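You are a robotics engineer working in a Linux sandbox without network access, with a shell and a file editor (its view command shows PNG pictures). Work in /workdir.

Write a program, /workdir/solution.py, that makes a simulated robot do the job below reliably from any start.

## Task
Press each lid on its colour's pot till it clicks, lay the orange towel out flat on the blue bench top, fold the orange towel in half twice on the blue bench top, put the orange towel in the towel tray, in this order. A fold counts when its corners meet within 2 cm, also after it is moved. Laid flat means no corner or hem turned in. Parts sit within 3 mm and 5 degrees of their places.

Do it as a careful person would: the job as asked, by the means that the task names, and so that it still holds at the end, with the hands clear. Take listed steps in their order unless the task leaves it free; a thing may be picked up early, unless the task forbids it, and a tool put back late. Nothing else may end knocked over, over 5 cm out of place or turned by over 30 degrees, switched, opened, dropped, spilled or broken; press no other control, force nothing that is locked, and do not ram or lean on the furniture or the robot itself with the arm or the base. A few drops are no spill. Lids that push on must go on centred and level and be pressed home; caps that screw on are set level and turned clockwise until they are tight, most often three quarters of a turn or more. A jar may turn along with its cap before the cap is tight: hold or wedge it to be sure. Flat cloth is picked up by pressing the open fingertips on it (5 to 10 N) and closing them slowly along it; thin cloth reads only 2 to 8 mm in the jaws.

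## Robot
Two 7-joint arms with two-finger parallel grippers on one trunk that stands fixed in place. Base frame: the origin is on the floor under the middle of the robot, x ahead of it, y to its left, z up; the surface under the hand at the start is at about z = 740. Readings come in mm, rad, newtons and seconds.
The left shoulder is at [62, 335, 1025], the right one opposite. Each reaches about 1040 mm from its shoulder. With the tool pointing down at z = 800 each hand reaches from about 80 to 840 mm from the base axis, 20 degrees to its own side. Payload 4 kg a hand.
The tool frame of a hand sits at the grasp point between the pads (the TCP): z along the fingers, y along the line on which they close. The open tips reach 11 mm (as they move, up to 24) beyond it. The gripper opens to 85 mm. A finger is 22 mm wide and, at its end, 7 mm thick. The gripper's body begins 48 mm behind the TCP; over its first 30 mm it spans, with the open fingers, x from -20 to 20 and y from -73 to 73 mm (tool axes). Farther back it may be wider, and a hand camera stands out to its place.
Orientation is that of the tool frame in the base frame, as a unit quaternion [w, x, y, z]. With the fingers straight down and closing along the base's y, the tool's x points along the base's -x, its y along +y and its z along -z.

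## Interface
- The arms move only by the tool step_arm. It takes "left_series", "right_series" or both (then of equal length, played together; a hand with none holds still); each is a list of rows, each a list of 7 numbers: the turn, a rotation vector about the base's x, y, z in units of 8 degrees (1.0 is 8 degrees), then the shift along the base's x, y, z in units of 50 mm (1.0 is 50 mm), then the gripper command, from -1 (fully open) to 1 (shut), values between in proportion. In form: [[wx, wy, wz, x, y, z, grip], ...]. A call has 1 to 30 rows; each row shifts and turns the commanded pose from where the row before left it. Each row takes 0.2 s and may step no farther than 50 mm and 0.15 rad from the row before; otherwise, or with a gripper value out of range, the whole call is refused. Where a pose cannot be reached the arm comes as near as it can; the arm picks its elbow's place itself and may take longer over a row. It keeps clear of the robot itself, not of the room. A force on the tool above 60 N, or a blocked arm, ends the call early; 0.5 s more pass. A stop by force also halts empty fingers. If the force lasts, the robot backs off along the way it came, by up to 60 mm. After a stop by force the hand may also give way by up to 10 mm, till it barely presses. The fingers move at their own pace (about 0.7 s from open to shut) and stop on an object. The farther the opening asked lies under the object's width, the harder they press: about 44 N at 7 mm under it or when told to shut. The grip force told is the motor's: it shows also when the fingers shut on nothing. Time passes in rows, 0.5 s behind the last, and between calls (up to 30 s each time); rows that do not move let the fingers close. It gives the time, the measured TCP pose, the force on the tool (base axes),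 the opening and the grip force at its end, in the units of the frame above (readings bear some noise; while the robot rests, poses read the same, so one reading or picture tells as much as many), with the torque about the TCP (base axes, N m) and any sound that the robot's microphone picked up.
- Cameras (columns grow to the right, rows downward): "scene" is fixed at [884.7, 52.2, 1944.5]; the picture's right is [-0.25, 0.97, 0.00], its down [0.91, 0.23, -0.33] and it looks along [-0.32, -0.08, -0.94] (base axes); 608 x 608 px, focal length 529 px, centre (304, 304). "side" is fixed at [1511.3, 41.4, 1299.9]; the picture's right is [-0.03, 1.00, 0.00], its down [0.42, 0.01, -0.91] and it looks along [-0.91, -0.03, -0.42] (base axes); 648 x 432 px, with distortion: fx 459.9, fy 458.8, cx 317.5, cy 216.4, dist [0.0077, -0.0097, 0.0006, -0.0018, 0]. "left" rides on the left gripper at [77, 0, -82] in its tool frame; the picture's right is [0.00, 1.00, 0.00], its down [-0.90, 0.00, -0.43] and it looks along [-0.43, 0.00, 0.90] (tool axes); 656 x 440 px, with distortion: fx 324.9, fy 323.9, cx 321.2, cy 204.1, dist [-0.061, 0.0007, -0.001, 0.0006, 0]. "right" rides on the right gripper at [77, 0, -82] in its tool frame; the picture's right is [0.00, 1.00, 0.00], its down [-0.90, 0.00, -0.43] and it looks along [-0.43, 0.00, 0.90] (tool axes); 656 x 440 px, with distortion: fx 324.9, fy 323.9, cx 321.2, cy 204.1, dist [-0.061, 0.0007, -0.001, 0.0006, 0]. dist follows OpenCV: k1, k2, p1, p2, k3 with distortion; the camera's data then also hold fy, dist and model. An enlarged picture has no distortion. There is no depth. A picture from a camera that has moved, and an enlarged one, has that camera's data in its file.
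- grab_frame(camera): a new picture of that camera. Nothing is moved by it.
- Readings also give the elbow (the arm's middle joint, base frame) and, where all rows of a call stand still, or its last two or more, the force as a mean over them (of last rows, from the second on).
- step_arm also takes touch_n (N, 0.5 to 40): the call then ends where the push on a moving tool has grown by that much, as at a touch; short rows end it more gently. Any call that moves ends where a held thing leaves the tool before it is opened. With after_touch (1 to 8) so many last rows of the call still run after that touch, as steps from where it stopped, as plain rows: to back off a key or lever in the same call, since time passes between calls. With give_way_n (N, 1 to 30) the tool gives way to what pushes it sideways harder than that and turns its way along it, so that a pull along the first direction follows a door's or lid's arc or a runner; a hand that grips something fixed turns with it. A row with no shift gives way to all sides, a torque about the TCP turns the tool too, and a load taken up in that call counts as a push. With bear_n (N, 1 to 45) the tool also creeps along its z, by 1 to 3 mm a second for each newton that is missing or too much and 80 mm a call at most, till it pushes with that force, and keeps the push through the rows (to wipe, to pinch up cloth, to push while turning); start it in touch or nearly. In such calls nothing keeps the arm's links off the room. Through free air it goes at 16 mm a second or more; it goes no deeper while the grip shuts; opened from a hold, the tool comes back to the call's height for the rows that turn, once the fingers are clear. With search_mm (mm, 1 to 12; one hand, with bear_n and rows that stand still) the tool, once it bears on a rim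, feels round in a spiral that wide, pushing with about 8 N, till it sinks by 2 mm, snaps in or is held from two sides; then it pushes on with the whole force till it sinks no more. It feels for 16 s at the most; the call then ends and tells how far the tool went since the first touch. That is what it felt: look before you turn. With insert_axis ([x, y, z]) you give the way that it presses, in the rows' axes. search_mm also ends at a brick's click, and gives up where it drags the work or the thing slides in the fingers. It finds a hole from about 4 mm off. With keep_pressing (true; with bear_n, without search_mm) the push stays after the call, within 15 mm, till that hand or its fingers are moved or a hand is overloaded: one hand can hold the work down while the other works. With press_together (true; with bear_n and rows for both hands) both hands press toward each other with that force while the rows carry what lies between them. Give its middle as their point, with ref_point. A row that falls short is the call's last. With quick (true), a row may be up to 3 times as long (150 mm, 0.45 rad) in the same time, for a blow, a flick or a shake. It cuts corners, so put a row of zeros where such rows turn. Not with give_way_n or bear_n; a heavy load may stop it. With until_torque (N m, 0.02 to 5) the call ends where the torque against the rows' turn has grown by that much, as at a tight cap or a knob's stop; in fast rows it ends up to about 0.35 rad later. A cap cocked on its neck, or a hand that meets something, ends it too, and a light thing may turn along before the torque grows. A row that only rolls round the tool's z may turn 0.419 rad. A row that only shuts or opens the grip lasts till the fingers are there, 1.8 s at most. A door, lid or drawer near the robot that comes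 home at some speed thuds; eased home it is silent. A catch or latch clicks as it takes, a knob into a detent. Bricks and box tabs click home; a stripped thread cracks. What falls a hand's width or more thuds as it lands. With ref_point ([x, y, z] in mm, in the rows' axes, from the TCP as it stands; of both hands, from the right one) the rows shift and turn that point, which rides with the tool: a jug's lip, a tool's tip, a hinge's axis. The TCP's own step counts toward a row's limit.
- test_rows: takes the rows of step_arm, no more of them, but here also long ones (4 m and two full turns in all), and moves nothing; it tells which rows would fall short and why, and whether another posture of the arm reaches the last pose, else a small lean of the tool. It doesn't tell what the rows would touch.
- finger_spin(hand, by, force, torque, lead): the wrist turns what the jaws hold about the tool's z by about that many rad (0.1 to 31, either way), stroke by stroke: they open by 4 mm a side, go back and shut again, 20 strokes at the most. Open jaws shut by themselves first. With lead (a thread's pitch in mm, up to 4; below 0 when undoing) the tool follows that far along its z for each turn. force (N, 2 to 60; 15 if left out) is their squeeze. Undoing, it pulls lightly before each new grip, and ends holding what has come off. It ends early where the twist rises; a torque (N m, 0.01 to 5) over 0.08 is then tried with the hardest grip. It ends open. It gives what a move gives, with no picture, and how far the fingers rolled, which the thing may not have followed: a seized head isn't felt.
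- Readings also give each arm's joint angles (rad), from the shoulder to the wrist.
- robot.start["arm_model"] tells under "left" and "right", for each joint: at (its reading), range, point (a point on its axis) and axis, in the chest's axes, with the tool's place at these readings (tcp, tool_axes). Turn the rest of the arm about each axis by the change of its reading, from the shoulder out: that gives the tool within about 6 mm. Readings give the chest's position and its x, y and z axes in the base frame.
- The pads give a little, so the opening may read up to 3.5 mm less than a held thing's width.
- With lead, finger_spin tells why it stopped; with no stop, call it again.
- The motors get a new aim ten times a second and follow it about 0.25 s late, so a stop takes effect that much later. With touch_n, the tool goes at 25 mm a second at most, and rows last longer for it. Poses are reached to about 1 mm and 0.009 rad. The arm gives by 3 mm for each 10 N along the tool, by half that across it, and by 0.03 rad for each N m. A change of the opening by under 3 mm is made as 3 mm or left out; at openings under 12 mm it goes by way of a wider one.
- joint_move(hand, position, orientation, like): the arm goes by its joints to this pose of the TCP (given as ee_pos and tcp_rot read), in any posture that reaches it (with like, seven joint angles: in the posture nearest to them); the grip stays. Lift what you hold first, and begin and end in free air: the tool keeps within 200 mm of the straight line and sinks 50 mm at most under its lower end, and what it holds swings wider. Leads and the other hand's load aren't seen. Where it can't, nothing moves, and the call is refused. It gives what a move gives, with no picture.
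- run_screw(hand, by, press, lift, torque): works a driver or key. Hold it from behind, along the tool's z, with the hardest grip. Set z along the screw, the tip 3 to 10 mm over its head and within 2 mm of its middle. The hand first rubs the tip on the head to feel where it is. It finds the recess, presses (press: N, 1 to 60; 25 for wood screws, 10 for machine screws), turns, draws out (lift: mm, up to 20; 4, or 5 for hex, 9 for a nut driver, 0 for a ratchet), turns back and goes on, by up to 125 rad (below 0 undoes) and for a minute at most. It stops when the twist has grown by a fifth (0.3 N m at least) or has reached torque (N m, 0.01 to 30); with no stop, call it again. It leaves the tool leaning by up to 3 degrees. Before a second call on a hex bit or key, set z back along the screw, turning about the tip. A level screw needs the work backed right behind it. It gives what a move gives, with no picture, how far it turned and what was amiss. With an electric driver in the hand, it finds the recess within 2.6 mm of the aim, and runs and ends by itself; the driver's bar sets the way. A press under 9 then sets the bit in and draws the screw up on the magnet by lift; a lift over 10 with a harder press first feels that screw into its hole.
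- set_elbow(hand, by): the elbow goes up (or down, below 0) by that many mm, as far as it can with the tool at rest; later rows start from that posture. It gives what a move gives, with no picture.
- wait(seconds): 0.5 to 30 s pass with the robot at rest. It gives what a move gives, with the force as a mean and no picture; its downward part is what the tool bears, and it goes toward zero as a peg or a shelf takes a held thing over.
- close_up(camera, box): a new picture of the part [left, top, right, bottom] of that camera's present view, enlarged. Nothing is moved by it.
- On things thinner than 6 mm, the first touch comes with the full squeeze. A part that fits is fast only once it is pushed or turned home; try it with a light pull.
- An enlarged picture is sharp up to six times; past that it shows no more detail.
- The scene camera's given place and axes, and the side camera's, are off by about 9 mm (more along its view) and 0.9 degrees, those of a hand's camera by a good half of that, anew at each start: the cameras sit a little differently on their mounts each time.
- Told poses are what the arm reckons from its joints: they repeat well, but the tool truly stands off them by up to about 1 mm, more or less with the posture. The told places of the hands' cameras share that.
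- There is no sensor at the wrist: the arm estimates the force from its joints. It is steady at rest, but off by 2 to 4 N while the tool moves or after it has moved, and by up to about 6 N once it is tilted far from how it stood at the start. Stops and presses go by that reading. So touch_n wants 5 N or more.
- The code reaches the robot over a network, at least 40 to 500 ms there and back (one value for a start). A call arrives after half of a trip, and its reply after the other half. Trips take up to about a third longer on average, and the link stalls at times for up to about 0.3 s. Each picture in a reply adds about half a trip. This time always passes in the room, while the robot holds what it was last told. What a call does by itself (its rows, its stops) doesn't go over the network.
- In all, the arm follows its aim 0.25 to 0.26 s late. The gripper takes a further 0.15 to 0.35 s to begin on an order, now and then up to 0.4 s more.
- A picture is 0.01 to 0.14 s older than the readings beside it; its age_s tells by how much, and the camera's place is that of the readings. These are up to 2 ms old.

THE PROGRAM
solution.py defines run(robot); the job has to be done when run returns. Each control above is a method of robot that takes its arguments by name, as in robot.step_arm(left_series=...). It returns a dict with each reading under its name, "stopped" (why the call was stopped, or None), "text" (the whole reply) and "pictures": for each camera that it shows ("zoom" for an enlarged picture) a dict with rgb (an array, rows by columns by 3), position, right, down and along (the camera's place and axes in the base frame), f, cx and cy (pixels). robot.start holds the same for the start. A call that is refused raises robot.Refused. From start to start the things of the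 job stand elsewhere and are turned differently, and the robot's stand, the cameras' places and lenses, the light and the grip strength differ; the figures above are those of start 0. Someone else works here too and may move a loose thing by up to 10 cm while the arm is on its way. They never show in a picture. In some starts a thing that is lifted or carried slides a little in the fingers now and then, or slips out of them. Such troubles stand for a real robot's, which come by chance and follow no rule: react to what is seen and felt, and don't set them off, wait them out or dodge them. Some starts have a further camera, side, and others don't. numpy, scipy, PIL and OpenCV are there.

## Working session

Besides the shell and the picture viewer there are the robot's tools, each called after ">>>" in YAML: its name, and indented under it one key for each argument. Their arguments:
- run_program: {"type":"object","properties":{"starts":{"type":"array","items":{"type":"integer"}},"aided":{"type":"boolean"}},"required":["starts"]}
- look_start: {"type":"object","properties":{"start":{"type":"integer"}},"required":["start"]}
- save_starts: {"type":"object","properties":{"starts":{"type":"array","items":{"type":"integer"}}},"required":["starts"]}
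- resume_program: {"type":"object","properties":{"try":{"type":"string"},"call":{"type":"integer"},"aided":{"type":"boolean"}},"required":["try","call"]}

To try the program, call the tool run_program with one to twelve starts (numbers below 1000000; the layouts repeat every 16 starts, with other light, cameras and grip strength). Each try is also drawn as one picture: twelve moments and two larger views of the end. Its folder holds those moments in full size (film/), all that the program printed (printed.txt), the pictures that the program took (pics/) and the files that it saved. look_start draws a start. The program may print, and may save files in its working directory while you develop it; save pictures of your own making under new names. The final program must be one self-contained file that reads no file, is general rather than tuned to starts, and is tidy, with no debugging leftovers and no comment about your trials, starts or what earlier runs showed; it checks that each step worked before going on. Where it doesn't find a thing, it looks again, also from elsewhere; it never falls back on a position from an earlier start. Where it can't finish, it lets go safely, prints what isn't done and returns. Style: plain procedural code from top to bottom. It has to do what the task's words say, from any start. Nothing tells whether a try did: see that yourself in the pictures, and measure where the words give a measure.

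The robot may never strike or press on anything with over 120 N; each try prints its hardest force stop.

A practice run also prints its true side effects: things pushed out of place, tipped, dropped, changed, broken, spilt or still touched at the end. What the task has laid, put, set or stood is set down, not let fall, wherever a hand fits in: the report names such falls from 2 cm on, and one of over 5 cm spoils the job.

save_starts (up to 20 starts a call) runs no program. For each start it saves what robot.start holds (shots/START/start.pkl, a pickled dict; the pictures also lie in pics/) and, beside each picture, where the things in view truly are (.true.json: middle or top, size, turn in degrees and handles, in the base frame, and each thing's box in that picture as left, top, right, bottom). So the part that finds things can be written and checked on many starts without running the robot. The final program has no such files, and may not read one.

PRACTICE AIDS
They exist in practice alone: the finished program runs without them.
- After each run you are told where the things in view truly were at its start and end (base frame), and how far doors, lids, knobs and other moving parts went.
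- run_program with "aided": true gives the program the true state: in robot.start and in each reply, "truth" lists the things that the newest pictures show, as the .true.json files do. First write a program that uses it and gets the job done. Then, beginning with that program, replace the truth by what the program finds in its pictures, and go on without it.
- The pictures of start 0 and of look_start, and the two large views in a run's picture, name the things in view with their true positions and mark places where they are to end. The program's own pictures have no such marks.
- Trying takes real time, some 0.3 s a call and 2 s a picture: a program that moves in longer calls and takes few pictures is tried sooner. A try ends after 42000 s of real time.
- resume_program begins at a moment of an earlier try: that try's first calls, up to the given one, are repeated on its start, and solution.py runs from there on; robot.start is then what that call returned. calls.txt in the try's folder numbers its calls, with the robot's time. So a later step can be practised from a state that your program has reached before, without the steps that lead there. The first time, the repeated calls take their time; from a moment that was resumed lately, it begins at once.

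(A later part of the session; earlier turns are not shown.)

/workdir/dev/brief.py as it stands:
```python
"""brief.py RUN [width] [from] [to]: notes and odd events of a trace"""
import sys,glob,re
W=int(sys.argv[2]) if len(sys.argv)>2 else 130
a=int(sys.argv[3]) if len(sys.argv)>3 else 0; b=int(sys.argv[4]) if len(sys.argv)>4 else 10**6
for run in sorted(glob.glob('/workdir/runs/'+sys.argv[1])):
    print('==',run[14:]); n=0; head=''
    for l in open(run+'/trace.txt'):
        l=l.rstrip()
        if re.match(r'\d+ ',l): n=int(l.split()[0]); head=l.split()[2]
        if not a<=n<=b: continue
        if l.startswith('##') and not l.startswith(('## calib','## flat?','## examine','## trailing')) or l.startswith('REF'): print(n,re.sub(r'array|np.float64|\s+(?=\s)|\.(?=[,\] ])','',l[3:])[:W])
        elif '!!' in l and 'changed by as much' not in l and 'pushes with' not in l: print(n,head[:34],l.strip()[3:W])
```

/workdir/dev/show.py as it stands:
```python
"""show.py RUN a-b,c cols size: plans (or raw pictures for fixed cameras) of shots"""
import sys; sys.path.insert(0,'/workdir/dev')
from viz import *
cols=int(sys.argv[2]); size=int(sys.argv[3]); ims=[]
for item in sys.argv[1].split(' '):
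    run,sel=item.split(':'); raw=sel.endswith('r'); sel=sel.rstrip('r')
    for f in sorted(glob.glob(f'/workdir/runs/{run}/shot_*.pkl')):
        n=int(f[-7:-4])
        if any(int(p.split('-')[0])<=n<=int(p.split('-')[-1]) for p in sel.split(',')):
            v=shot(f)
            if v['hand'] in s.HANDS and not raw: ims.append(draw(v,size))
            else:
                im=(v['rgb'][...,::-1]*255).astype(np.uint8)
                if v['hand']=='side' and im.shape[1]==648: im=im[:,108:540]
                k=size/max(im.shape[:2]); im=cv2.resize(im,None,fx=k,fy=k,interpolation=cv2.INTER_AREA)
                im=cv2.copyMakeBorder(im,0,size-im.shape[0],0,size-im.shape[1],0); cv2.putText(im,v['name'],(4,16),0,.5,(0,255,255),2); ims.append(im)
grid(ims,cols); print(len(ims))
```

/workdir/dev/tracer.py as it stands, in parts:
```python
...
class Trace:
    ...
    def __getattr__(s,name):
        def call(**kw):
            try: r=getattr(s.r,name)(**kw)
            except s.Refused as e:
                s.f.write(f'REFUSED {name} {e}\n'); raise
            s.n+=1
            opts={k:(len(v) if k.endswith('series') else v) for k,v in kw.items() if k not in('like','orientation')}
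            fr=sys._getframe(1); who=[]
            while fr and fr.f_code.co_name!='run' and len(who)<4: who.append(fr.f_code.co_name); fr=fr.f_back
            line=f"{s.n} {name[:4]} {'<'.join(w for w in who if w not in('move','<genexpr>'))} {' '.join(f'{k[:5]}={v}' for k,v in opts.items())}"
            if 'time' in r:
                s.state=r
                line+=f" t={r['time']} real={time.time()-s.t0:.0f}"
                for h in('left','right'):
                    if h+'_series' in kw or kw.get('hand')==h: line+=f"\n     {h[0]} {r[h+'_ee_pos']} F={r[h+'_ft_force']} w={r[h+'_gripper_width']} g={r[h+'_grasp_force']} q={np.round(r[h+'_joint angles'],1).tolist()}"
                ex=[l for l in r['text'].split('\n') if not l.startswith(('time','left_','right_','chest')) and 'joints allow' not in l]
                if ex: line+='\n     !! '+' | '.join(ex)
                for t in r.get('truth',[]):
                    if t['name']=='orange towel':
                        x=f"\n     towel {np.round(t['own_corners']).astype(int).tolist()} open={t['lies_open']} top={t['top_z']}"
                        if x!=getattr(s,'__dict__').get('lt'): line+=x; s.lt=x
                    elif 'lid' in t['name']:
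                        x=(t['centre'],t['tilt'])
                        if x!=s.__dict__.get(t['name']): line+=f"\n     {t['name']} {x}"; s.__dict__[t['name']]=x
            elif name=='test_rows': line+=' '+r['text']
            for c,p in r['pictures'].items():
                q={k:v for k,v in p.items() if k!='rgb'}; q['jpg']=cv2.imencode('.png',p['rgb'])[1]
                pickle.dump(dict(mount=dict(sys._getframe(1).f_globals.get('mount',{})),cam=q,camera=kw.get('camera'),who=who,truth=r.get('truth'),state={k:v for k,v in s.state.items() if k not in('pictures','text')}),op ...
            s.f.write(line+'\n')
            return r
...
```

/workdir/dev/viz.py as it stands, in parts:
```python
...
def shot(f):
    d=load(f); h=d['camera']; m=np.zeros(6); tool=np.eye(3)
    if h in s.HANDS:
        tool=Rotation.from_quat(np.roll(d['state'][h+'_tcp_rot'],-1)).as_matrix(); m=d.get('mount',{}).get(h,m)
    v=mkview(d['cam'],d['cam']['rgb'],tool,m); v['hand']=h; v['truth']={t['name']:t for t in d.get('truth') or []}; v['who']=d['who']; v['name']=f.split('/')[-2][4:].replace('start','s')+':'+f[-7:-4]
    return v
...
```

>>> run_program:
  starts: [0,1,2,3,4,5,6,8]
  aided: true

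```text
start 0: the program crashed; ended at 320 s after 125 calls; force stops 0; side effects: none; picture: runs/010_start0/film.png
truly, at the start (base frame, mm): red pot lid middle [600.0, -494.0, 746.0], turned -144.0 degrees; yellow pot lid middle [489.0, -548.0, 746.0], turned -126.0 degrees; green pot lid middle [332.0, -488.0, 746.0], turned 11.0 degrees; purple pot lid middle [433.0, -651.0, 746.0], turned 5.0 degrees; orange towel middle [563.0, -28.0, 757.0], its own corners [[536.0, -58.0, 741.0], [634.0, -135.0, 743.0], [642.0, -44.0, 741.0], [527.0, 131.0, 741.0]], 31% lying open; blue bench top top [680.0, -100.0, 740.0], turned -90.0 degrees; tray top [636.0, 304.0, 744.0], turned -97.0 degrees; towel tray middle [636.0, 304.0, 757.0], turned -97.0 degrees
truly, at the end (base frame, mm): red pot lid middle [600.0, -494.0, 746.0], turned -144.0 degrees; yellow pot lid middle [489.0, -548.0, 746.0], turned -126.0 degrees; green pot lid middle [332.0, -488.0, 746.0], turned 11.0 degrees; purple pot lid middle [433.0, -651.0, 746.0], turned 5.0 degrees; orange towel middle [439.0, -87.0, 745.0], its own corners [[552.0, 68.0, 744.0], [435.0, 110.0, 743.0], [582.0, -234.0, 743.0], [423.0, -299.0, 741.0]], 55% lying open; blue bench top top [680.0, -100.0, 740.0], turned -90.0 degrees; tray top [636.0, 304.0, 744.0], turned -97.0 degrees; towel tray middle [636.0, 304.0, 757.0], turned -97.0 degrees
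Traceback (most recent call last):
  File "solution.py", line 1027, in run
    c=spread_towel(); report('flat')
  File "solution.py", line 951, in spread_towel
    raise Trouble("the towel was not laid out flat")
<run_path>.Trouble: the towel was not laid out flat

start 1: the program crashed; ended at 232 s after 99 calls; force stops 0; side effects: none; picture: runs/010_start1/film.png
truly, at the start (base frame, mm): red pot lid middle [498.0, -451.0, 746.0], turned -143.0 degrees; yellow pot lid middle [761.0, -437.0, 746.0], turned 164.0 degrees; green pot lid middle [372.0, -310.0, 746.0], turned 126.0 degrees; purple pot lid middle [460.0, -354.0, 746.0], turned -104.0 degrees; orange towel middle [543.0, 25.0, 758.0], its own corners [[528.0, -24.0, 741.0], [603.0, -65.0, 762.0], [643.0, 60.0, 741.0], [446.0, 154.0, 741.0]], 26% lying open; blue bench top top [680.0, 50.0, 740.0], turned -90.0 degrees; tray top [537.0, 434.0, 744.0], turned -109.0 degrees; towel tray middle [537.0, 434.0, 757.0], turned -109.0 degrees
truly, at the end (base frame, mm): red pot lid middle [498.0, -451.0, 746.0], turned -143.0 degrees; yellow pot lid middle [761.0, -437.0, 746.0], turned 164.0 degrees; green pot lid middle [372.0, -310.0, 746.0], turned 126.0 degrees; purple pot lid middle [460.0, -354.0, 746.0], turned -104.0 degrees; orange towel middle [533.0, 41.0, 742.0], its own corners [[327.0, 196.0, 744.0], [311.0, -96.0, 740.0], [740.0, -111.0, 741.0], [744.0, 149.0, 741.0]], 98% lying open; blue bench top top [680.0, 50.0, 740.0], turned -90.0 degrees; tray top [537.0, 434.0, 744.0], turned -109.0 degrees; towel tray middle [537.0, 434.0, 757.0], turned -109.0 degrees
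Traceback (most recent call last):
  File "solution.py", line 1027, in run
    c=spread_towel(); report('flat')
  File "solution.py", line 951, in spread_towel
    raise Trouble("the towel was not laid out flat")
<run_path>.Trouble: the towel was not laid out flat

start 2: the program crashed; ended at 269 s after 111 calls; force stops 0; side effects: none; picture: runs/010_start2/film.png
truly, at the start (base frame, mm): red pot lid middle [431.0, -436.0, 746.0], turned 5.0 degrees; yellow pot lid middle [819.0, -179.0, 746.0], turned 13.0 degrees; green pot lid middle [610.0, -366.0, 746.0], turned -86.0 degrees; purple pot lid middle [599.0, -488.0, 746.0], turned 81.0 degrees; orange towel middle [607.0, 52.0, 758.0], its own corners [[592.0, 24.0, 741.0], [704.0, -25.0, 754.0], [681.0, 62.0, 744.0], [508.0, 205.0, 741.0]], 30% lying open; blue bench top top [680.0, 50.0, 740.0], turned -90.0 degrees; tray top [600.0, 435.0, 744.0], turned -78.0 degrees
truly, at the end (base frame, mm): red pot lid middle [431.0, -436.0, 746.0], turned 5.0 degrees; yellow pot lid middle [819.0, -183.0, 746.0], turned 9.0 degrees; green pot lid middle [610.0, -366.0, 746.0], turned -86.0 degrees; purple pot lid middle [599.0, -488.0, 746.0], turned 81.0 degrees; orange towel middle [504.0, -2.0, 759.0], its own corners [[534.0, 53.0, 741.0], [587.0, -63.0, 741.0], [481.0, 81.0, 768.0], [570.0, 77.0, 765.0]], 24% lying open; blue bench top top [680.0, 50.0, 740.0], turned -90.0 degrees; tray top [600.0, 435.0, 744.0], turned -78.0 degrees; towel tray middle [600.0, 435.0, 757.0], turned -78.0 degrees
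Traceback (most recent call last):
  File "solution.py", line 1027, in run
    c=spread_towel(); report('flat')
  File "solution.py", line 951, in spread_towel
    raise Trouble("the towel was not laid out flat")
<run_path>.Trouble: the towel was not laid out flat

start 3: the program crashed; ended at 273 s after 111 calls; force stops 0; side effects: none; picture: runs/010_start3/film.png
truly, at the start (base frame, mm): red pot lid middle [631.0, -178.0, 746.0], turned 45.0 degrees; yellow pot lid middle [507.0, -486.0, 746.0], turned -10.0 degrees; green pot lid middle [360.0, -393.0, 746.0], turned 75.0 degrees; purple pot lid middle [351.0, -485.0, 746.0], turned -122.0 degrees; orange towel middle [548.0, 20.0, 758.0], its own corners [[542.0, 2.0, 741.0], [555.0, -84.0, 748.0], [647.0, -23.0, 767.0], [589.0, 148.0, 741.0]], 25% lying open; blue bench top top [580.0, 50.0, 740.0], turned -90.0 degrees; tray top [439.0, 381.0, 744.0], turned -79.0 degrees; towel tray middle [439.0, 381.0, 757.0], turned -79.0 degrees
truly, at the end (base frame, mm): red pot lid middle [631.0, -178.0, 746.0], turned 45.0 degrees; yellow pot lid middle [507.0, -486.0, 746.0], turned -10.0 degrees; green pot lid middle [360.0, -393.0, 746.0], turned 75.0 degrees; purple pot lid middle [351.0, -485.0, 746.0], turned -122.0 degrees; orange towel middle [376.0, 26.0, 748.0], its own corners [[528.0, -135.0, 743.0], [549.0, 114.0, 741.0], [393.0, 141.0, 754.0], [299.0, 14.0, 742.0]], 57% lying open; blue bench top top [580.0, 50.0, 740.0], turned -90.0 degrees; tray top [439.0, 381.0, 744.0], turned -79.0 degrees; towel tray middle [439.0, 381.0, 757.0], turned -79.0 degrees
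Traceback (most recent call last):
  File "solution.py", line 1027, in run
    c=spread_towel(); report('flat')
  File "solution.py", line 951, in spread_towel
    raise Trouble("the towel was not laid out flat")
<run_path>.Trouble: the towel was not laid out flat

start 4: the program crashed; ended at 303 s after 129 calls; force stops 1, the hardest at 65 N; side effects: none; picture: runs/010_start4/film.png
truly, at the start (base frame, mm): red pot lid middle [694.0, -304.0, 746.0], turned -39.0 degrees; yellow pot lid middle [335.0, -465.0, 746.0], turned -63.0 degrees; green pot lid middle [338.0, -373.0, 746.0], turned -167.0 degrees; purple pot lid middle [452.0, -411.0, 746.0], turned 47.0 degrees; orange towel middle [583.0, -15.0, 757.0], its own corners [[570.0, -38.0, 741.0], [593.0, -122.0, 756.0], [676.0, -27.0, 741.0], [590.0, 126.0, 741.0]], 28% lying open; blue bench top top [630.0, 0.0, 740.0], turned -90.0 degrees; tray top [594.0, 427.0, 744.0], turned -110.0 degrees; towel tray middle [594.0, 427.0, 757.0], turned -110.0 degrees
truly, at the end (base frame, mm): red pot lid middle [694.0, -304.0, 746.0], turned -39.0 degrees; yellow pot lid middle [335.0, -465.0, 746.0], turned -63.0 degrees; green pot lid middle [338.0, -373.0, 746.0], turned -167.0 degrees; purple pot lid middle [452.0, -411.0, 746.0], turned 47.0 degrees; orange towel middle [540.0, -4.0, 756.0], its own corners [[671.0, 35.0, 741.0], [651.0, 22.0, 745.0], [455.0, 66.0, 742.0], [360.0, 8.0, 746.0]], 32% lying open; blue bench top top [630.0, 0.0, 740.0], turned -90.0 degrees; tray top [594.0, 427.0, 744.0], turned -110.0 degrees
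Traceback (most recent call last):
  File "solution.py", line 1027, in run
    c=spread_towel(); report('flat')
  File "solution.py", line 951, in spread_towel
    raise Trouble("the towel was not laid out flat")
<run_path>.Trouble: the towel was not laid out flat

start 5: the program crashed; ended at 242 s after 104 calls; force stops 0; side effects: none; picture: runs/010_start5/film.png
truly, at the start (base frame, mm): red pot lid middle [565.0, -431.0, 746.0], turned -174.0 degrees; yellow pot lid middle [342.0, -514.0, 746.0], turned -98.0 degrees; green pot lid middle [631.0, -531.0, 746.0], turned -125.0 degrees; purple pot lid middle [438.0, -500.0, 746.0], turned -137.0 degrees; orange towel middle [502.0, -14.0, 757.0], its own corners [[492.0, -43.0, 741.0], [533.0, -120.0, 751.0], [621.0, -6.0, 741.0], [462.0, 133.0, 741.0]], 28% lying open; blue bench top top [630.0, -50.0, 740.0], turned -90.0 degrees; tray top [523.0, 333.0, 744.0], turned -70.0 degrees; towel tray middle [523.0, 333.0, 757.0], turned -70.0 degrees
truly, at the end (base frame, mm): red pot lid middle [565.0, -431.0, 746.0], turned -174.0 degrees; yellow pot lid middle [342.0, -514.0, 746.0], turned -98.0 degrees; green pot lid middle [631.0, -531.0, 746.0], turned -125.0 degrees; purple pot lid middle [438.0, -500.0, 746.0], turned -137.0 degrees; orange towel middle [539.0, -2.0, 754.0], its own corners [[454.0, 179.0, 754.0], [473.0, 89.0, 741.0], [504.0, -207.0, 741.0], [524.0, -18.0, 741.0]], 29% lying open; blue bench top top [630.0, -50.0, 740.0], turned -90.0 degrees; tray top [523.0, 333.0, 744.0], turned -70.0 degrees; towel tray middle [523.0, 333.0, 757.0], turned -70.0 degrees
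Traceback (most recent call last):
  File "solution.py", line 1027, in run
    c=spread_towel(); report('flat')
  File "solution.py", line 951, in spread_towel
    raise Trouble("the towel was not laid out flat")
<run_path>.Trouble: the towel was not laid out flat

start 6: the program crashed; ended at 291 s after 115 calls; force stops 0; side effects: none; picture: runs/010_start6/film.png
truly, at the start (base frame, mm): red pot lid middle [733.0, -423.0, 746.0], turned -67.0 degrees; yellow pot lid middle [546.0, -400.0, 746.0], turned -9.0 degrees; green pot lid middle [559.0, -503.0, 746.0], turned 49.0 degrees; purple pot lid middle [451.0, -428.0, 746.0], turned -126.0 degrees; orange towel middle [578.0, -1.0, 758.0], its own corners [[554.0, -37.0, 741.0], [601.0, -111.0, 757.0], [671.0, 5.0, 741.0], [549.0, 113.0, 741.0]], 24% lying open; blue bench top top [630.0, 0.0, 740.0], turned -90.0 degrees; tray top [552.0, 352.0, 744.0], turned -79.0 degrees; towel tray middle [552.0, 352.0, 757.0], turned -79.0 degrees
truly, at the end (base frame, mm): red pot lid middle [733.0, -423.0, 746.0], turned -67.0 degrees; yellow pot lid middle [546.0, -400.0, 746.0], turned -9.0 degrees; green pot lid middle [559.0, -503.0, 746.0], turned 49.0 degrees; purple pot lid middle [451.0, -428.0, 746.0], turned -126.0 degrees; orange towel middle [503.0, -41.0, 742.0], its own corners [[280.0, 90.0, 741.0], [300.0, -191.0, 742.0], [687.0, -164.0, 741.0], [697.0, 98.0, 741.0]], 96% lying open; blue bench top top [630.0, 0.0, 740.0], turned -90.0 degrees; tray top [552.0, 352.0, 744.0], turned -79.0 degrees; towel tray middle [552.0, 352.0, 757.0], turned -79.0 degrees
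Traceback (most recent call last):
  File "solution.py", line 1027, in run
    c=spread_towel(); report('flat')
  File "solution.py", line 951, in spread_towel
    raise Trouble("the towel was not laid out flat")
<run_path>.Trouble: the towel was not laid out flat

start 8: the program crashed; ended at 283 s after 118 calls; force stops 0; side effects: none; picture: runs/010_start8/film.png
truly, at the start (base frame, mm): red pot lid middle [741.0, -435.0, 746.0], turned 127.0 degrees; yellow pot lid middle [644.0, -541.0, 746.0], turned 89.0 degrees; green pot lid middle [291.0, -541.0, 746.0], turned 87.0 degrees; purple pot lid middle [446.0, -523.0, 746.0], turned 172.0 degrees; orange towel middle [520.0, -45.0, 757.0], its own corners [[506.0, -64.0, 741.0], [517.0, -148.0, 755.0], [611.0, -63.0, 741.0], [531.0, 110.0, 741.0]], 26% lying open; blue bench top top [580.0, -100.0, 740.0], turned -90.0 degrees; tray top [529.0, 254.0, 744.0], turned -66.0 degrees; towel tray middle [529.0, 254.0, 757.0], turned -66.0 degrees
truly, at the end (base frame, mm): red pot lid middle [741.0, -435.0, 746.0], turned 127.0 degrees; yellow pot lid middle [644.0, -541.0, 746.0], turned 89.0 degrees; green pot lid middle [291.0, -541.0, 746.0], turned 87.0 degrees; purple pot lid middle [446.0, -523.0, 746.0], turned 172.0 degrees; orange towel middle [474.0, -157.0, 749.0], its own corners [[486.0, -84.0, 751.0], [330.0, -162.0, 741.0], [594.0, -212.0, 741.0], [626.0, -138.0, 741.0]], 38% lying open; blue bench top top [580.0, -100.0, 740.0], turned -90.0 degrees; tray top [529.0, 254.0, 744.0], turned -66.0 degrees
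Traceback (most recent call last):
  File "solution.py", line 1027, in run
    c=spread_towel(); report('flat')
  File "solution.py", line 951, in spread_towel
    raise Trouble("the towel was not laid out flat")
<run_path>.Trouble: the towel was not laid out flat
```

```bash
cd /workdir && python3 dev/brief.py '010_*' 125
```

```text
== 010_start0
8 ACTION triangle
15 pinched left [537 109] w 2.4 g 43.9 lean 0
27 pinched right [ 552 -140] w 2.4 g 43.3 lean 0
36 ACTION triangle
43 pinched left [593 -58] w 2.8 g 43.5 lean 0
55 pinched right [631 -97] w 1.0 g 43.6 lean 0
56 LOST
65 ACTION triangle
73 pinched right [430 -97] w 6.6 g 38.1 lean 0
91 pinched left [ 451 -139] w 1.8 g 43.6 lean 0
100 ACTION triangle
108 pinched right [ 527 -267] w 2.1 g 44.4 lean 0
120 pinched left [515 -30] w 3.8 g 6.0 lean 0
== 010_start1
5 sides [113 115 126 273] area 0.262
5 ACTION triangle
12 pinched left [461 136] w 2.3 g 36.7 lean 1
24 pinched right [530 -64] w 5.9 g 9.8 lean 1
33 ACTION ('hem', ([643, 116]), (0.5), ([385, 236]), 2.0, 286)
40 pinched left [395 220] w 2.3 g 36.8 lean 0
48 pinched right [615 122] w 1.6 g 37.1 lean 6
59 ACTION ('hem', ([ 331, -139]), (0.4), ([315, 154]), 2.0, 293)
66 pinched left [332 142] w 0.0 g 30.0 lean 0
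68 LOST
77 ACTION ('hem', ([ 743, -106]), (0.5), ([725, 165]), 2.0, 274)
84 pinched left [715 147] w 2.9 g 36.8 lean 1
92 pinched right [735 -78] w 2.0 g 36.7 lean 4
== 010_start2
8 ACTION ('hem', ([513, 202]), 0.4, ([711, 70]), 2.0, 253)
16 pinched right [691 83] w 4.5 g 3.4 lean 12
24 pinched left [517 190] w 2.4 g 24.2 lean 0
38 ACTION ('hem', ([ 358, -164]), 0.5, ([319, 127]), 2.0, 293)
45 pinched left [339 118] w 1.0 g 24.6 lean 1
53 pinched right [ 354 -129] w 2.4 g 24.7 lean 0
56 LOST
69 ACTION ('hem', ([817, -77]), 0.5, ([687, 64]), 2.0, 225)
76 pinched left [703 46] w 2.4 g 24.5 lean 1
77 carry<lay_from_hem<spread_towel left hand out of reach, approached as far as the arm can: row 4 (row 4: joint 4 at its end (1 is at the shoulder); short b
77 LOST
86 ACTION triangle
94 pinched right [432 -9] w 7.7 g 20.1 lean 1
105 LOST
== 010_start3
5 ACTION triangle
12 pinched left [586 140] w 3.1 g 4.3 lean 0
24 pinched right [383 -26] w 2.0 g 41.8 lean 0
33 ACTION ('hem', ([ 279, -209]), (0.9), ([ 556, -197]), 0.4, 274)
40 pinched left [ 538 -179] w 2.3 g 41.5 lean 0
48 pinched right [ 311 -210] w 0.0 g 33.4 lean 1
50 LOST
60 ACTION triangle
68 pinched right [653 -49] w 4.3 g 4.4 lean 0
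79 LOST
89 ACTION ('hem', ([307, -1]), (0.3), ([503, 79]), 2.0, 217)
96 pinched left [487 61] w 5.5 g 7.8 lean 1
104 pinched right [311 -7] w 4.3 g 8.0 lean 1
== 010_start4
5 ACTION ('hem', ([597, 141]), (0.9), ([670, -38]), 2.0, 202)
13 pinched right [652 -22] w 7.3 g 4.3 lean 0
21 pinched left [584 139] w 4.8 g 3.1 lean 0
26 carry<lift_and_lay<lay_from_hem stops so far: 1, the hardest at 65 N | stopped in row 1 (left hand): the force on the tool passed its limit at 65 N (the r
26 LOST
27 put_down<spread_towel stops so far: 1, the hardest at 65 N
28 set_opening<let_go<put_down right hand out of reach, approached as far as the arm can: row 1 (row 1: the arm can't take that pose from this posture; s
29 let_go<put_down<spread_towel stops so far: 1, the hardest at 65 N
30 travel<park<put_down stops so far: 1, the hardest at 65 N
31 put_down<spread_towel stops so far: 1, the hardest at 65 N
32 set_opening<let_go<put_down stops so far: 1, the hardest at 65 N
33 let_go<put_down<spread_towel stops so far: 1, the hardest at 65 N
34 travel<park<park_if_near stops so far: 1, the hardest at 65 N
35 travel<look<overview stops so far: 1, the hardest at 65 N
36 snap<look<overview stops so far: 1, the hardest at 65 N
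37 ACTION triangle
38 travel<look<examine stops so far: 1, the hardest at 65 N
39 snap<look<examine stops so far: 1, the hardest at 65 N
41 travel<pinch stops so far: 1, the hardest at 65 N
42 pinch<pinch_corner<take_hold stops so far: 1, the hardest at 65 N
44 pinch<pinch_corner<take_hold stops so far: 1, the hardest at 65 N
44 pinched left [673 88] w 5.5 g 3.8 lean 0
45 carry<take_lowest_corner stops so far: 1, the hardest at 65 N
46 carry<take_lowest_corner stops so far: 1, the hardest at 65 N
47 travel<look<take_lowest_corner stops so far: 1, the hardest at 65 N
48 snap<look<take_lowest_corner stops so far: 1, the hardest at 65 N
50 travel<look<examine stops so far: 1, the hardest at 65 N
51 snap<look<examine stops so far: 1, the hardest at 65 N
53 travel<pinch stops so far: 1, the hardest at 65 N
54 pinch<pinch_corner<take_lowest_cor stops so far: 1, the hardest at 65 N
56 pinch<pinch_corner<take_lowest_cor stops so far: 1, the hardest at 65 N
56 pinched right [499 28] w 7.9 g 21.7 lean 0
57 carry<lay_as_triangle<spread_towel stops so far: 1, the hardest at 65 N
58 carry<lay_as_triangle<spread_towel stops so far: 1, the hardest at 65 N
59 carry<lay_as_triangle<spread_towel stops so far: 1, the hardest at 65 N
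60 set_opening<let_go<lay_as_triangle stops so far: 1, the hardest at 65 N
61 let_go<lay_as_triangle<spread_towe stops so far: 1, the hardest at 65 N
62 travel<park<park_if_near stops so far: 1, the hardest at 65 N
63 travel<look<overview stops so far: 1, the hardest at 65 N
64 snap<look<overview stops so far: 1, the hardest at 65 N
65 ACTION triangle
66 travel<look<examine stops so far: 1, the hardest at 65 N
67 snap<look<examine stops so far: 1, the hardest at 65 N
69 travel<pinch stops so far: 1, the hardest at 65 N
70 pinch<pinch_corner<take_hold stops so far: 1, the hardest at 65 N
72 pinch<pinch_corner<take_hold stops so far: 1, the hardest at 65 N
72 pinched left [492 102] w 1.5 g 22.5 lean 0
73 carry<take_lowest_corner stops so far: 1, the hardest at 65 N
74 carry<take_lowest_corner stops so far: 1, the hardest at 65 N
75 travel<look<take_lowest_corner stops so far: 1, the hardest at 65 N
76 snap<look<take_lowest_corner stops so far: 1, the hardest at 65 N
78 travel<look<examine stops so far: 1, the hardest at 65 N
79 snap<look<examine stops so far: 1, the hardest at 65 N
81 travel<pinch stops so far: 1, the hardest at 65 N
82 pinch<pinch_corner<take_lowest_cor stops so far: 1, the hardest at 65 N
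83 pinch<pinch_corner<take_lowest_cor stops so far: 1, the hardest at 65 N
84 pinch<pinch_corner<take_lowest_cor stops so far: 1, the hardest at 65 N
84 pinched right [515 -74] w 0.0 g 18.5 lean 0
85 set_opening<let_go<pinch stops so far: 1, the hardest at 65 N
86 let_go<pinch<pinch_corner stops so far: 1, the hardest at 65 N
87 travel<look<examine stops so far: 1, the hardest at 65 N
88 snap<look<examine stops so far: 1, the hardest at 65 N
90 travel<pinch stops so far: 1, the hardest at 65 N
91 pinch<pinch_corner<take_lowest_cor stops so far: 1, the hardest at 65 N
93 pinch<pinch_corner<take_lowest_cor stops so far: 1, the hardest at 65 N
93 pinched right [558 -8] w 7.3 g 19.0 lean 0
94 carry<lay_as_triangle<spread_towel stops so far: 1, the hardest at 65 N
95 carry<lay_as_triangle<spread_towel stops so far: 1, the hardest at 65 N
96 carry<lay_as_triangle<spread_towel stops so far: 1, the hardest at 65 N
97 set_opening<let_go<lay_as_triangle stops so far: 1, the hardest at 65 N
98 let_go<lay_as_triangle<spread_towe stops so far: 1, the hardest at 65 N
99 travel<park<park_if_near stops so far: 1, the hardest at 65 N
100 travel<look<overview stops so far: 1, the hardest at 65 N
101 snap<look<overview stops so far: 1, the hardest at 65 N
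103 travel<look<overview stops so far: 1, the hardest at 65 N
104 snap<look<overview stops so far: 1, the hardest at 65 N
105 ACTION ('hem', ([ 392, -271]), (0.8), ([ 566, -148]), 2.0, 213)
106 travel<look<examine stops so far: 1, the hardest at 65 N
107 snap<look<examine stops so far: 1, the hardest at 65 N
109 travel<pinch stops so far: 1, the hardest at 65 N
110 pinch<pinch_corner<lay_from_hem stops so far: 1, the hardest at 65 N
112 pinch<pinch_corner<lay_from_hem stops so far: 1, the hardest at 65 N
112 pinched left [ 542 -145] w 2.4 g 22.9 lean 0
113 carry<lay_from_hem<spread_towel stops so far: 1, the hardest at 65 N
114 travel<look<examine stops so far: 1, the hardest at 65 N
115 snap<look<examine stops so far: 1, the hardest at 65 N
117 travel<pinch stops so far: 1, the hardest at 65 N
118 pinch<pinch_corner<lay_from_hem stops so far: 1, the hardest at 65 N
120 pinch<pinch_corner<lay_from_hem stops so far: 1, the hardest at 65 N
120 pinched right [ 409 -242] w 0.0 g 17.7 lean 1
121 set_opening<let_go<pinch stops so far: 1, the hardest at 65 N
122 let_go<pinch<pinch_corner stops so far: 1, the hardest at 65 N
122 LOST
123 set_opening<let_go<put_down stops so far: 1, the hardest at 65 N
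124 let_go<put_down<spread_towel stops so far: 1, the hardest at 65 N
125 travel<park<put_down stops so far: 1, the hardest at 65 N
126 put_down<spread_towel stops so far: 1, the hardest at 65 N
127 put_down<spread_towel stops so far: 1, the hardest at 65 N
128 set_opening<let_go<put_down stops so far: 1, the hardest at 65 N
129 let_go<put_down<spread_towel stops so far: 1, the hardest at 65 N
== 010_start5
8 ACTION ('hem', ([464, 134]), (0.6), ([601, 5]), 2.0, 205)
16 pinched right [580 16] w 4.3 g 6.3 lean 0
24 pinched left [466 123] w 0.8 g 0.8 lean 0
25 LOST
35 ACTION ('hem', ([329, -97]), (0.8), ([607, -3]), 2.0, 300)
42 pinched left [588 -17] w 3.9 g 4.3 lean 0
50 pinched right [ 332 -105] w 3.9 g 35.1 lean 0
61 ACTION triangle
68 pinched left [540 47] w 2.3 g 34.9 lean 0
80 pinched right [580 -98] w 2.7 g 34.9 lean 0
89 ACTION triangle
96 pinched left [513 59] w 1.2 g 35.1 lean 0
98 carry<take_lowest_corner stopped in row 15 (left hand): the held thing left the tool; the commanded pose is now the measured one
98 LOST
== 010_start6
8 ACTION triangle
19 pinched right [661 -7] w 2.7 g 24.8 lean 0
31 pinched left [481 47] w 1.1 g 24.8 lean 0
40 ACTION ('hem', ([ 576, -146]), (0.5), ([ 338, -254]), 2.0, 270)
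48 pinched right [ 338 -226] w 4.9 g 2.4 lean 0
56 pinched left [ 556 -135] w 2.4 g 24.5 lean 0
67 ACTION ('hem', ([ 310, -207]), 0.8, ([276, 79]), 2.0, 288)
74 pinched left [294 69] w 1.9 g 24.6 lean 1
82 pinched right [ 303 -167] w 2.4 g 25.1 lean 0
93 ACTION ('hem', ([ 729, -164]), (1.0), ([731, 108]), 2.0, 274)
100 pinched left [715 94] w 2.4 g 24.9 lean 0
108 pinched right [ 720 -140] w 6.5 g 2.6 lean 0
== 010_start8
9 sides [121 129 192 218] area 0.268
9 ACTION triangle
16 pinched left [529 85] w 2.2 g 39.7 lean 0
28 pinched right [ 458 -220] w 2.2 g 39.4 lean 0
37 ACTION ('hem', ([550, -22]), (0.7), ([302, 81]), 2.0, 269)
45 pinched left [295 57] w 2.2 g 39.5 lean 0
53 pinched right [523 -22] w 1.1 g 40.1 lean 1
55 LOST
65 ACTION triangle
73 pinched left [613 -73] w 1.9 g 40.1 lean 1
85 pinched right [ 467 -123] w 4.4 g 4.2 lean 0
94 ACTION ('hem', ([ 542, -121]), 0.5, ([404, 82]), 2.0, 246)
102 pinched left [405 56] w 2.2 g 39.5 lean 0
110 pinched right [ 522 -111] w 1.1 g 39.4 lean 0
112 LOST
```

```bash
cd /workdir && sed -i "s/'joints allow' not in l\]/'joints allow' not in l and not l.startswith('stops so far')]/" dev/tracer.py && sed -i "s/elif '!!' in l and/elif '!!' in l and 'stops so far' not in l and/" dev/brief.py && for d in runs/010_*; do grep -o 'real=[0-9]*' $d/trace.txt | tail -1; done; ls -l --time-style=full-iso runs/010_start0/{solution.py,trace.txt,film.png}; nproc; python3 dev/show.py '010_start1:33,50-59,77,93-99 010_start6:40,57-67,83-93,109-115' 6 320
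```

```text
real=3143
real=1870
real=2315
real=2444
real=2954
real=2315
real=2402
real=2295
-rw-r--r-- 1 agent agent 1069126 1970-01-01 00:00:00.000000000 +0000 runs/010_start0/film.png
-rw-r--r-- 1 agent agent   45605 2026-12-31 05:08:52.240754197 +0000 runs/010_start0/solution.py
-rw-r--r-- 1 agent agent   30753 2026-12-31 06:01:16.356592363 +0000 runs/010_start0/trace.txt
2
11
```

View /workdir/v/a.png

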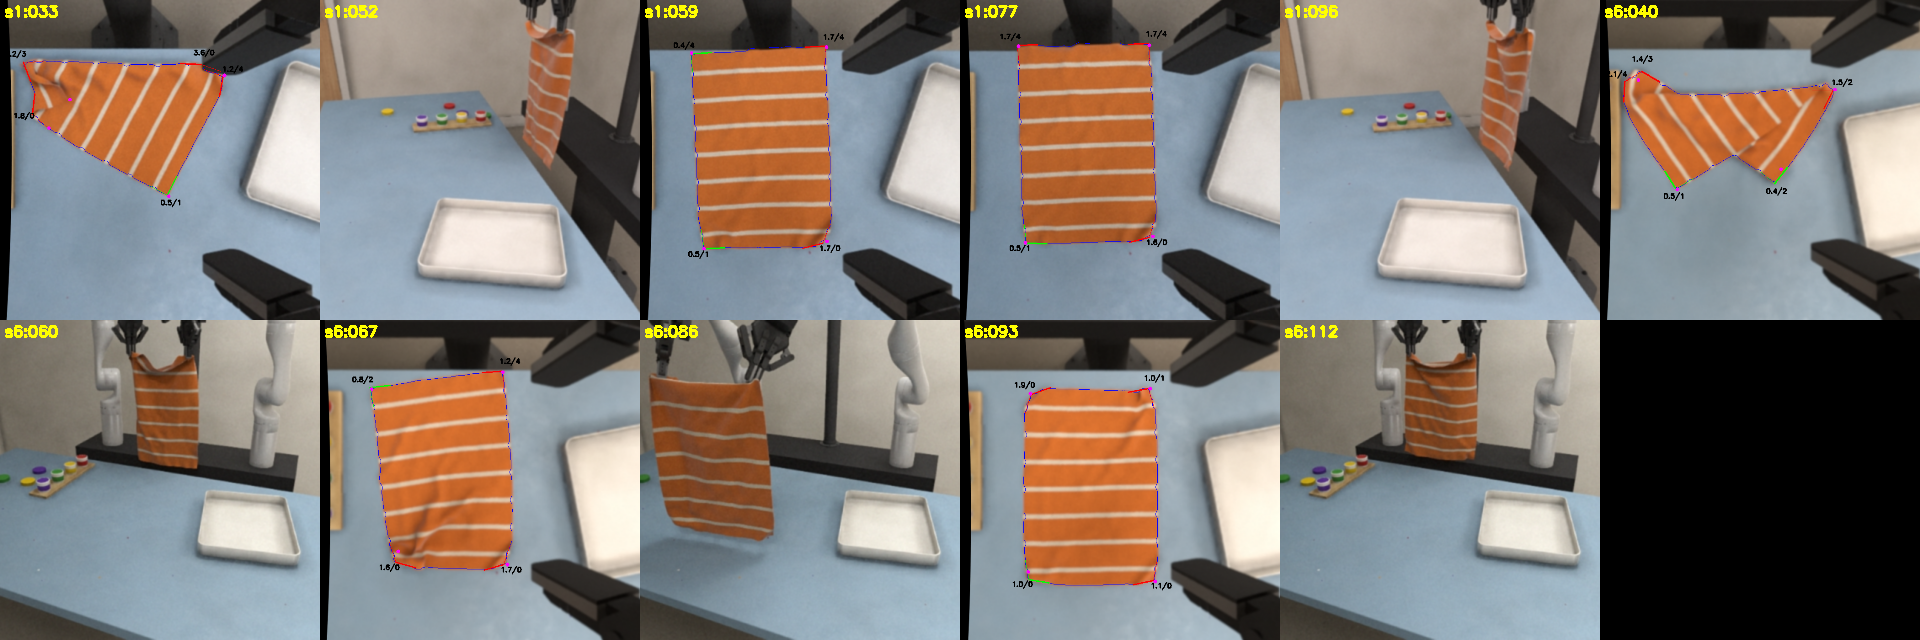

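```bash
cd /workdir && cat > /tmp/t.py <<'EOF'
import sys; sys.path.insert(0,'/workdir/dev')
from viz import *
for r,n in (('1',59),('1',77),('6',67),('6',93)):
    v=shot(f'/workdir/runs/010_start{r}/shot_{n:03d}.pkl'); t=v['truth']['orange towel']; o=np.array(t['own_corners']); d=lambda i,j:round(np.linalg.norm(o[i,:2]-o[j,:2]))
    print(r,n,'hems',d(0,1),d(3,2),'sides',d(0,3),d(1,2),'diag',d(0,2),d(1,3),{k:t[k] for k in t if k not in('box','name')})
EOF
python3 /tmp/t.py; python3 dev/show.py '010_start1:60-65,78-91 010_start6:68-81,94-107' 4 440; sed -n '/^49 /,/^59 /p' runs/010_start1/trace.txt | cut -c1-170
```

```text
1 59 hems 295 269 sides 425 429 diag 516 507 {'centre': [539.0, 19.0, 741.0], 'corners': [[757.0, -110.0, 741.0], [741.0, 159.0, 741.0], [316.0, 158.0, 745.0], [329.0, -137.0, 741.0]], 'top_z': 754.0, 'own_corners': [[316.0, 158.0, 745.0], [329.0, -137.0, 741.0], [757.0, -110.0, 741.0], [741.0, 159.0, 741.0]], 'lies_open': 0.98}
1 77 hems 286 279 sides 418 430 diag 510 509 {'centre': [525.0, 28.0, 741.0], 'corners': [[742.0, -108.0, 741.0], [728.0, 171.0, 741.0], [310.0, 163.0, 744.0], [312.0, -123.0, 740.0]], 'top_z': 752.0, 'own_corners': [[310.0, 163.0, 744.0], [312.0, -123.0, 740.0], [742.0, -108.0, 741.0], [728.0, 171.0, 741.0]], 'lies_open': 0.98}
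6 67 hems 289 241 sides 421 360 diag 454 485 {'centre': [502.0, -42.0, 743.0], 'corners': [[689.0, -149.0, 752.0], [697.0, 94.0, 741.0], [276.0, 84.0, 745.0], [313.0, -203.0, 741.0]], 'top_z': 766.0, 'own_corners': [[276.0, 84.0, 745.0], [313.0, -203.0, 741.0], [668.0, -145.0, 745.0], [697.0, 94.0, 741.0]], 'lies_open': 0.92}
6 93 hems 262 279 sides 422 390 diag 482 493 {'centre': [525.0, -28.0, 742.0], 'corners': [[727.0, -166.0, 746.0], [733.0, 112.0, 743.0], [311.0, 101.0, 743.0], [322.0, -161.0, 741.0]], 'top_z': 756.0, 'own_corners': [[311.0, 101.0, 743.0], [322.0, -161.0, 741.0], [712.0, -166.0, 741.0], [733.0, 112.0, 743.0]], 'lies_open': 0.96}
7
49 step carry<lift_and_lay<lay_from_hem left_=3 right=3 t=123.2 real=1121
     l [423.3, 194.7, 803.5] F=[-0.6, 0.3, 0.6] w=2.3 g=36.6 q=[0.2, 0.6, -0.3, 2.0, 0.3, 0.6, -1.2]
     r [615.7, 120.3, 785.9] F=[-0.7, 0.9, -1.5] w=1.6 g=37.1 q=[0.7, 1.2, 0.1, 0.6, -0.2, 1.3, 1.3]
     towel [[505, -129, 741], [443, -81, 751], [630, 120, 753], [419, 199, 772]] open=0.6 top=790.0
50 step carry<lift_and_lay<lay_from_hem left_=18 right=18 t=127.5 real=1167
     l [528.6, 135.5, 1173.7] F=[1.4, -2.0, 0.7] w=2.3 g=36.8 q=[0.1, 0.5, -0.7, 0.9, 0.4, 1.8, 0.2]
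     r [528.0, -84.3, 1173.8] F=[-0.7, 0.8, -1.4] w=1.6 g=37.3 q=[0.6, 0.5, 0.4, 0.8, -0.2, 1.7, 0.4]
     towel [[504, 168, 752], [484, -116, 753], [530, -98, 1135], [535, 141, 1143]] open=0.11 top=1161.0
51 step carry<lift_and_lay<lay_from_hem left_=13 right=13 t=130.8 real=1213
     l [287.7, 136.9, 1168.5] F=[-1.5, -0.9, 1.4] w=2.3 g=36.9 q=[-0.1, -0.0, -0.8, 1.5, -0.0, 1.7, 0.1]
     r [288.3, -85.4, 1168.7] F=[-1.7, 2.0, -0.1] w=1.6 g=37.9 q=[1.0, 0.0, 0.2, 1.4, -0.0, 1.7, -0.0]
     towel [[280, 167, 749], [264, -116, 749], [288, -101, 1132], [293, 143, 1138]] open=0.1 top=1155.0
52 grab side_view<lift_and_lay<lay_from_hem<spread_towel camer=side
53 step carry<lift_and_lay<lay_from_hem left_=30 right=30 t=137.7 real=1341
     l [728.1, 137.2, 769.3] F=[-0.1, -0.1, 0.2] w=2.3 g=36.8 q=[0.1, 1.3, -0.5, 0.6, 0.5, 1.3, 0.3]
     r [726.8, -85.4, 770.1] F=[0.0, 2.7, 1.5] w=1.6 g=36.6 q=[0.4, 1.2, 0.3, 0.6, -0.3, 1.3, 0.5]
     towel [[316, 158, 745], [330, -137, 741], [728, -104, 741], [734, 144, 741]] open=0.96 top=755.0
54 step set_opening<let_go<lift_and_lay left_=1 right=1 t=139.3 real=1365
     l [727.9, 137.3, 769.1] F=[0.2, 0.0, 0.4] w=54.7 g=0.0 q=[0.1, 1.3, -0.5, 0.6, 0.5, 1.3, 0.3]
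     r [726.6, -85.7, 769.3] F=[-0.4, 2.3, -0.9] w=54.7 g=0.1 q=[0.4, 1.2, 0.3, 0.6, -0.3, 1.3, 0.5]
     towel [[316, 158, 745], [329, -137, 741], [746, -85, 742], [741, 159, 741]] open=0.96 top=764.0
55 step let_go<lift_and_lay<lay_from_hem left_=4 right=4 t=140.7 real=1376
     l [727.5, 137.0, 839.6] F=[-0.1, 0.3, -0.7] w=54.7 g=0.0 q=[0.2, 1.2, -0.5, 0.6, 0.5, 1.5, 0.4]
     r [727.3, -85.6, 838.9] F=[0.5, 1.0, -0.4] w=54.7 g=0.1 q=[0.4, 1.2, 0.3, 0.5, -0.3, 1.4, 0.5]
     towel [[316, 158, 745], [329, -137, 741], [757, -110, 741], [741, 159, 741]] open=0.98 top=754.0
56 step travel<park<park_if_near right=15 t=145.2 real=1387
     r [392.7, -554.1, 1000.5] F=[-0.6, 1.8, 0.8] w=84.8 g=0.1 q=[0.0, 0.3, 0.8, 1.7, -0.2, 1.2, 0.3]
57 step travel<look<overview left_=10 t=147.9 real=1397
     l [560.7, 117.1, 1154.7] F=[1.3, 0.1, 1.1] w=85.1 g=0.1 q=[-0.2, 0.7, -1.0, 0.9, 0.2, 1.6, 1.0]
58 step snap<look<overview left_=1 t=148.7 real=1400
     l [560.7, 117.4, 1154.1] F=[1.4, 0.0, 1.3] w=85.1 g=0.0 q=[-0.2, 0.7, -1.0, 0.9, 0.2, 1.6, 1.0]
59 grab snap<look<overview<spread_towel camer=left
```

View /workdir/v/a.png

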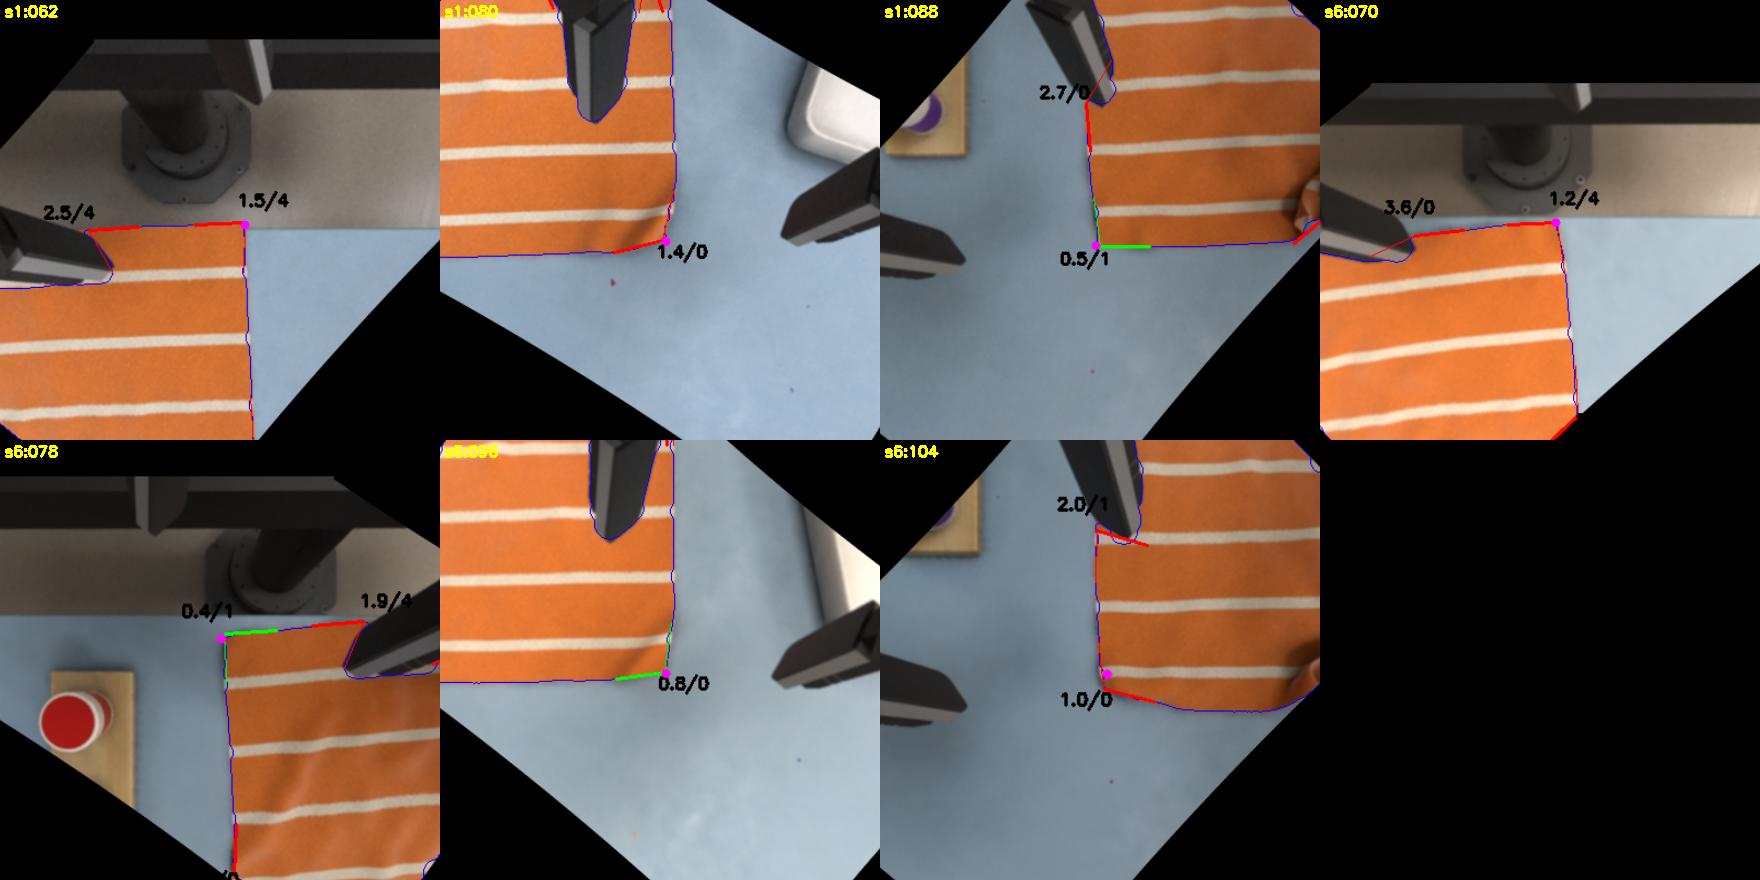

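```bash
cd /workdir && python3 dev/show.py '010_start0:8,36,65,100 010_start2:8,38,69,86 010_start3:33,60,89 010_start4:5,37,65,105 010_start5:8,35,61,89 010_start8:9,37,65,94' 6 320
```

```text
23
```

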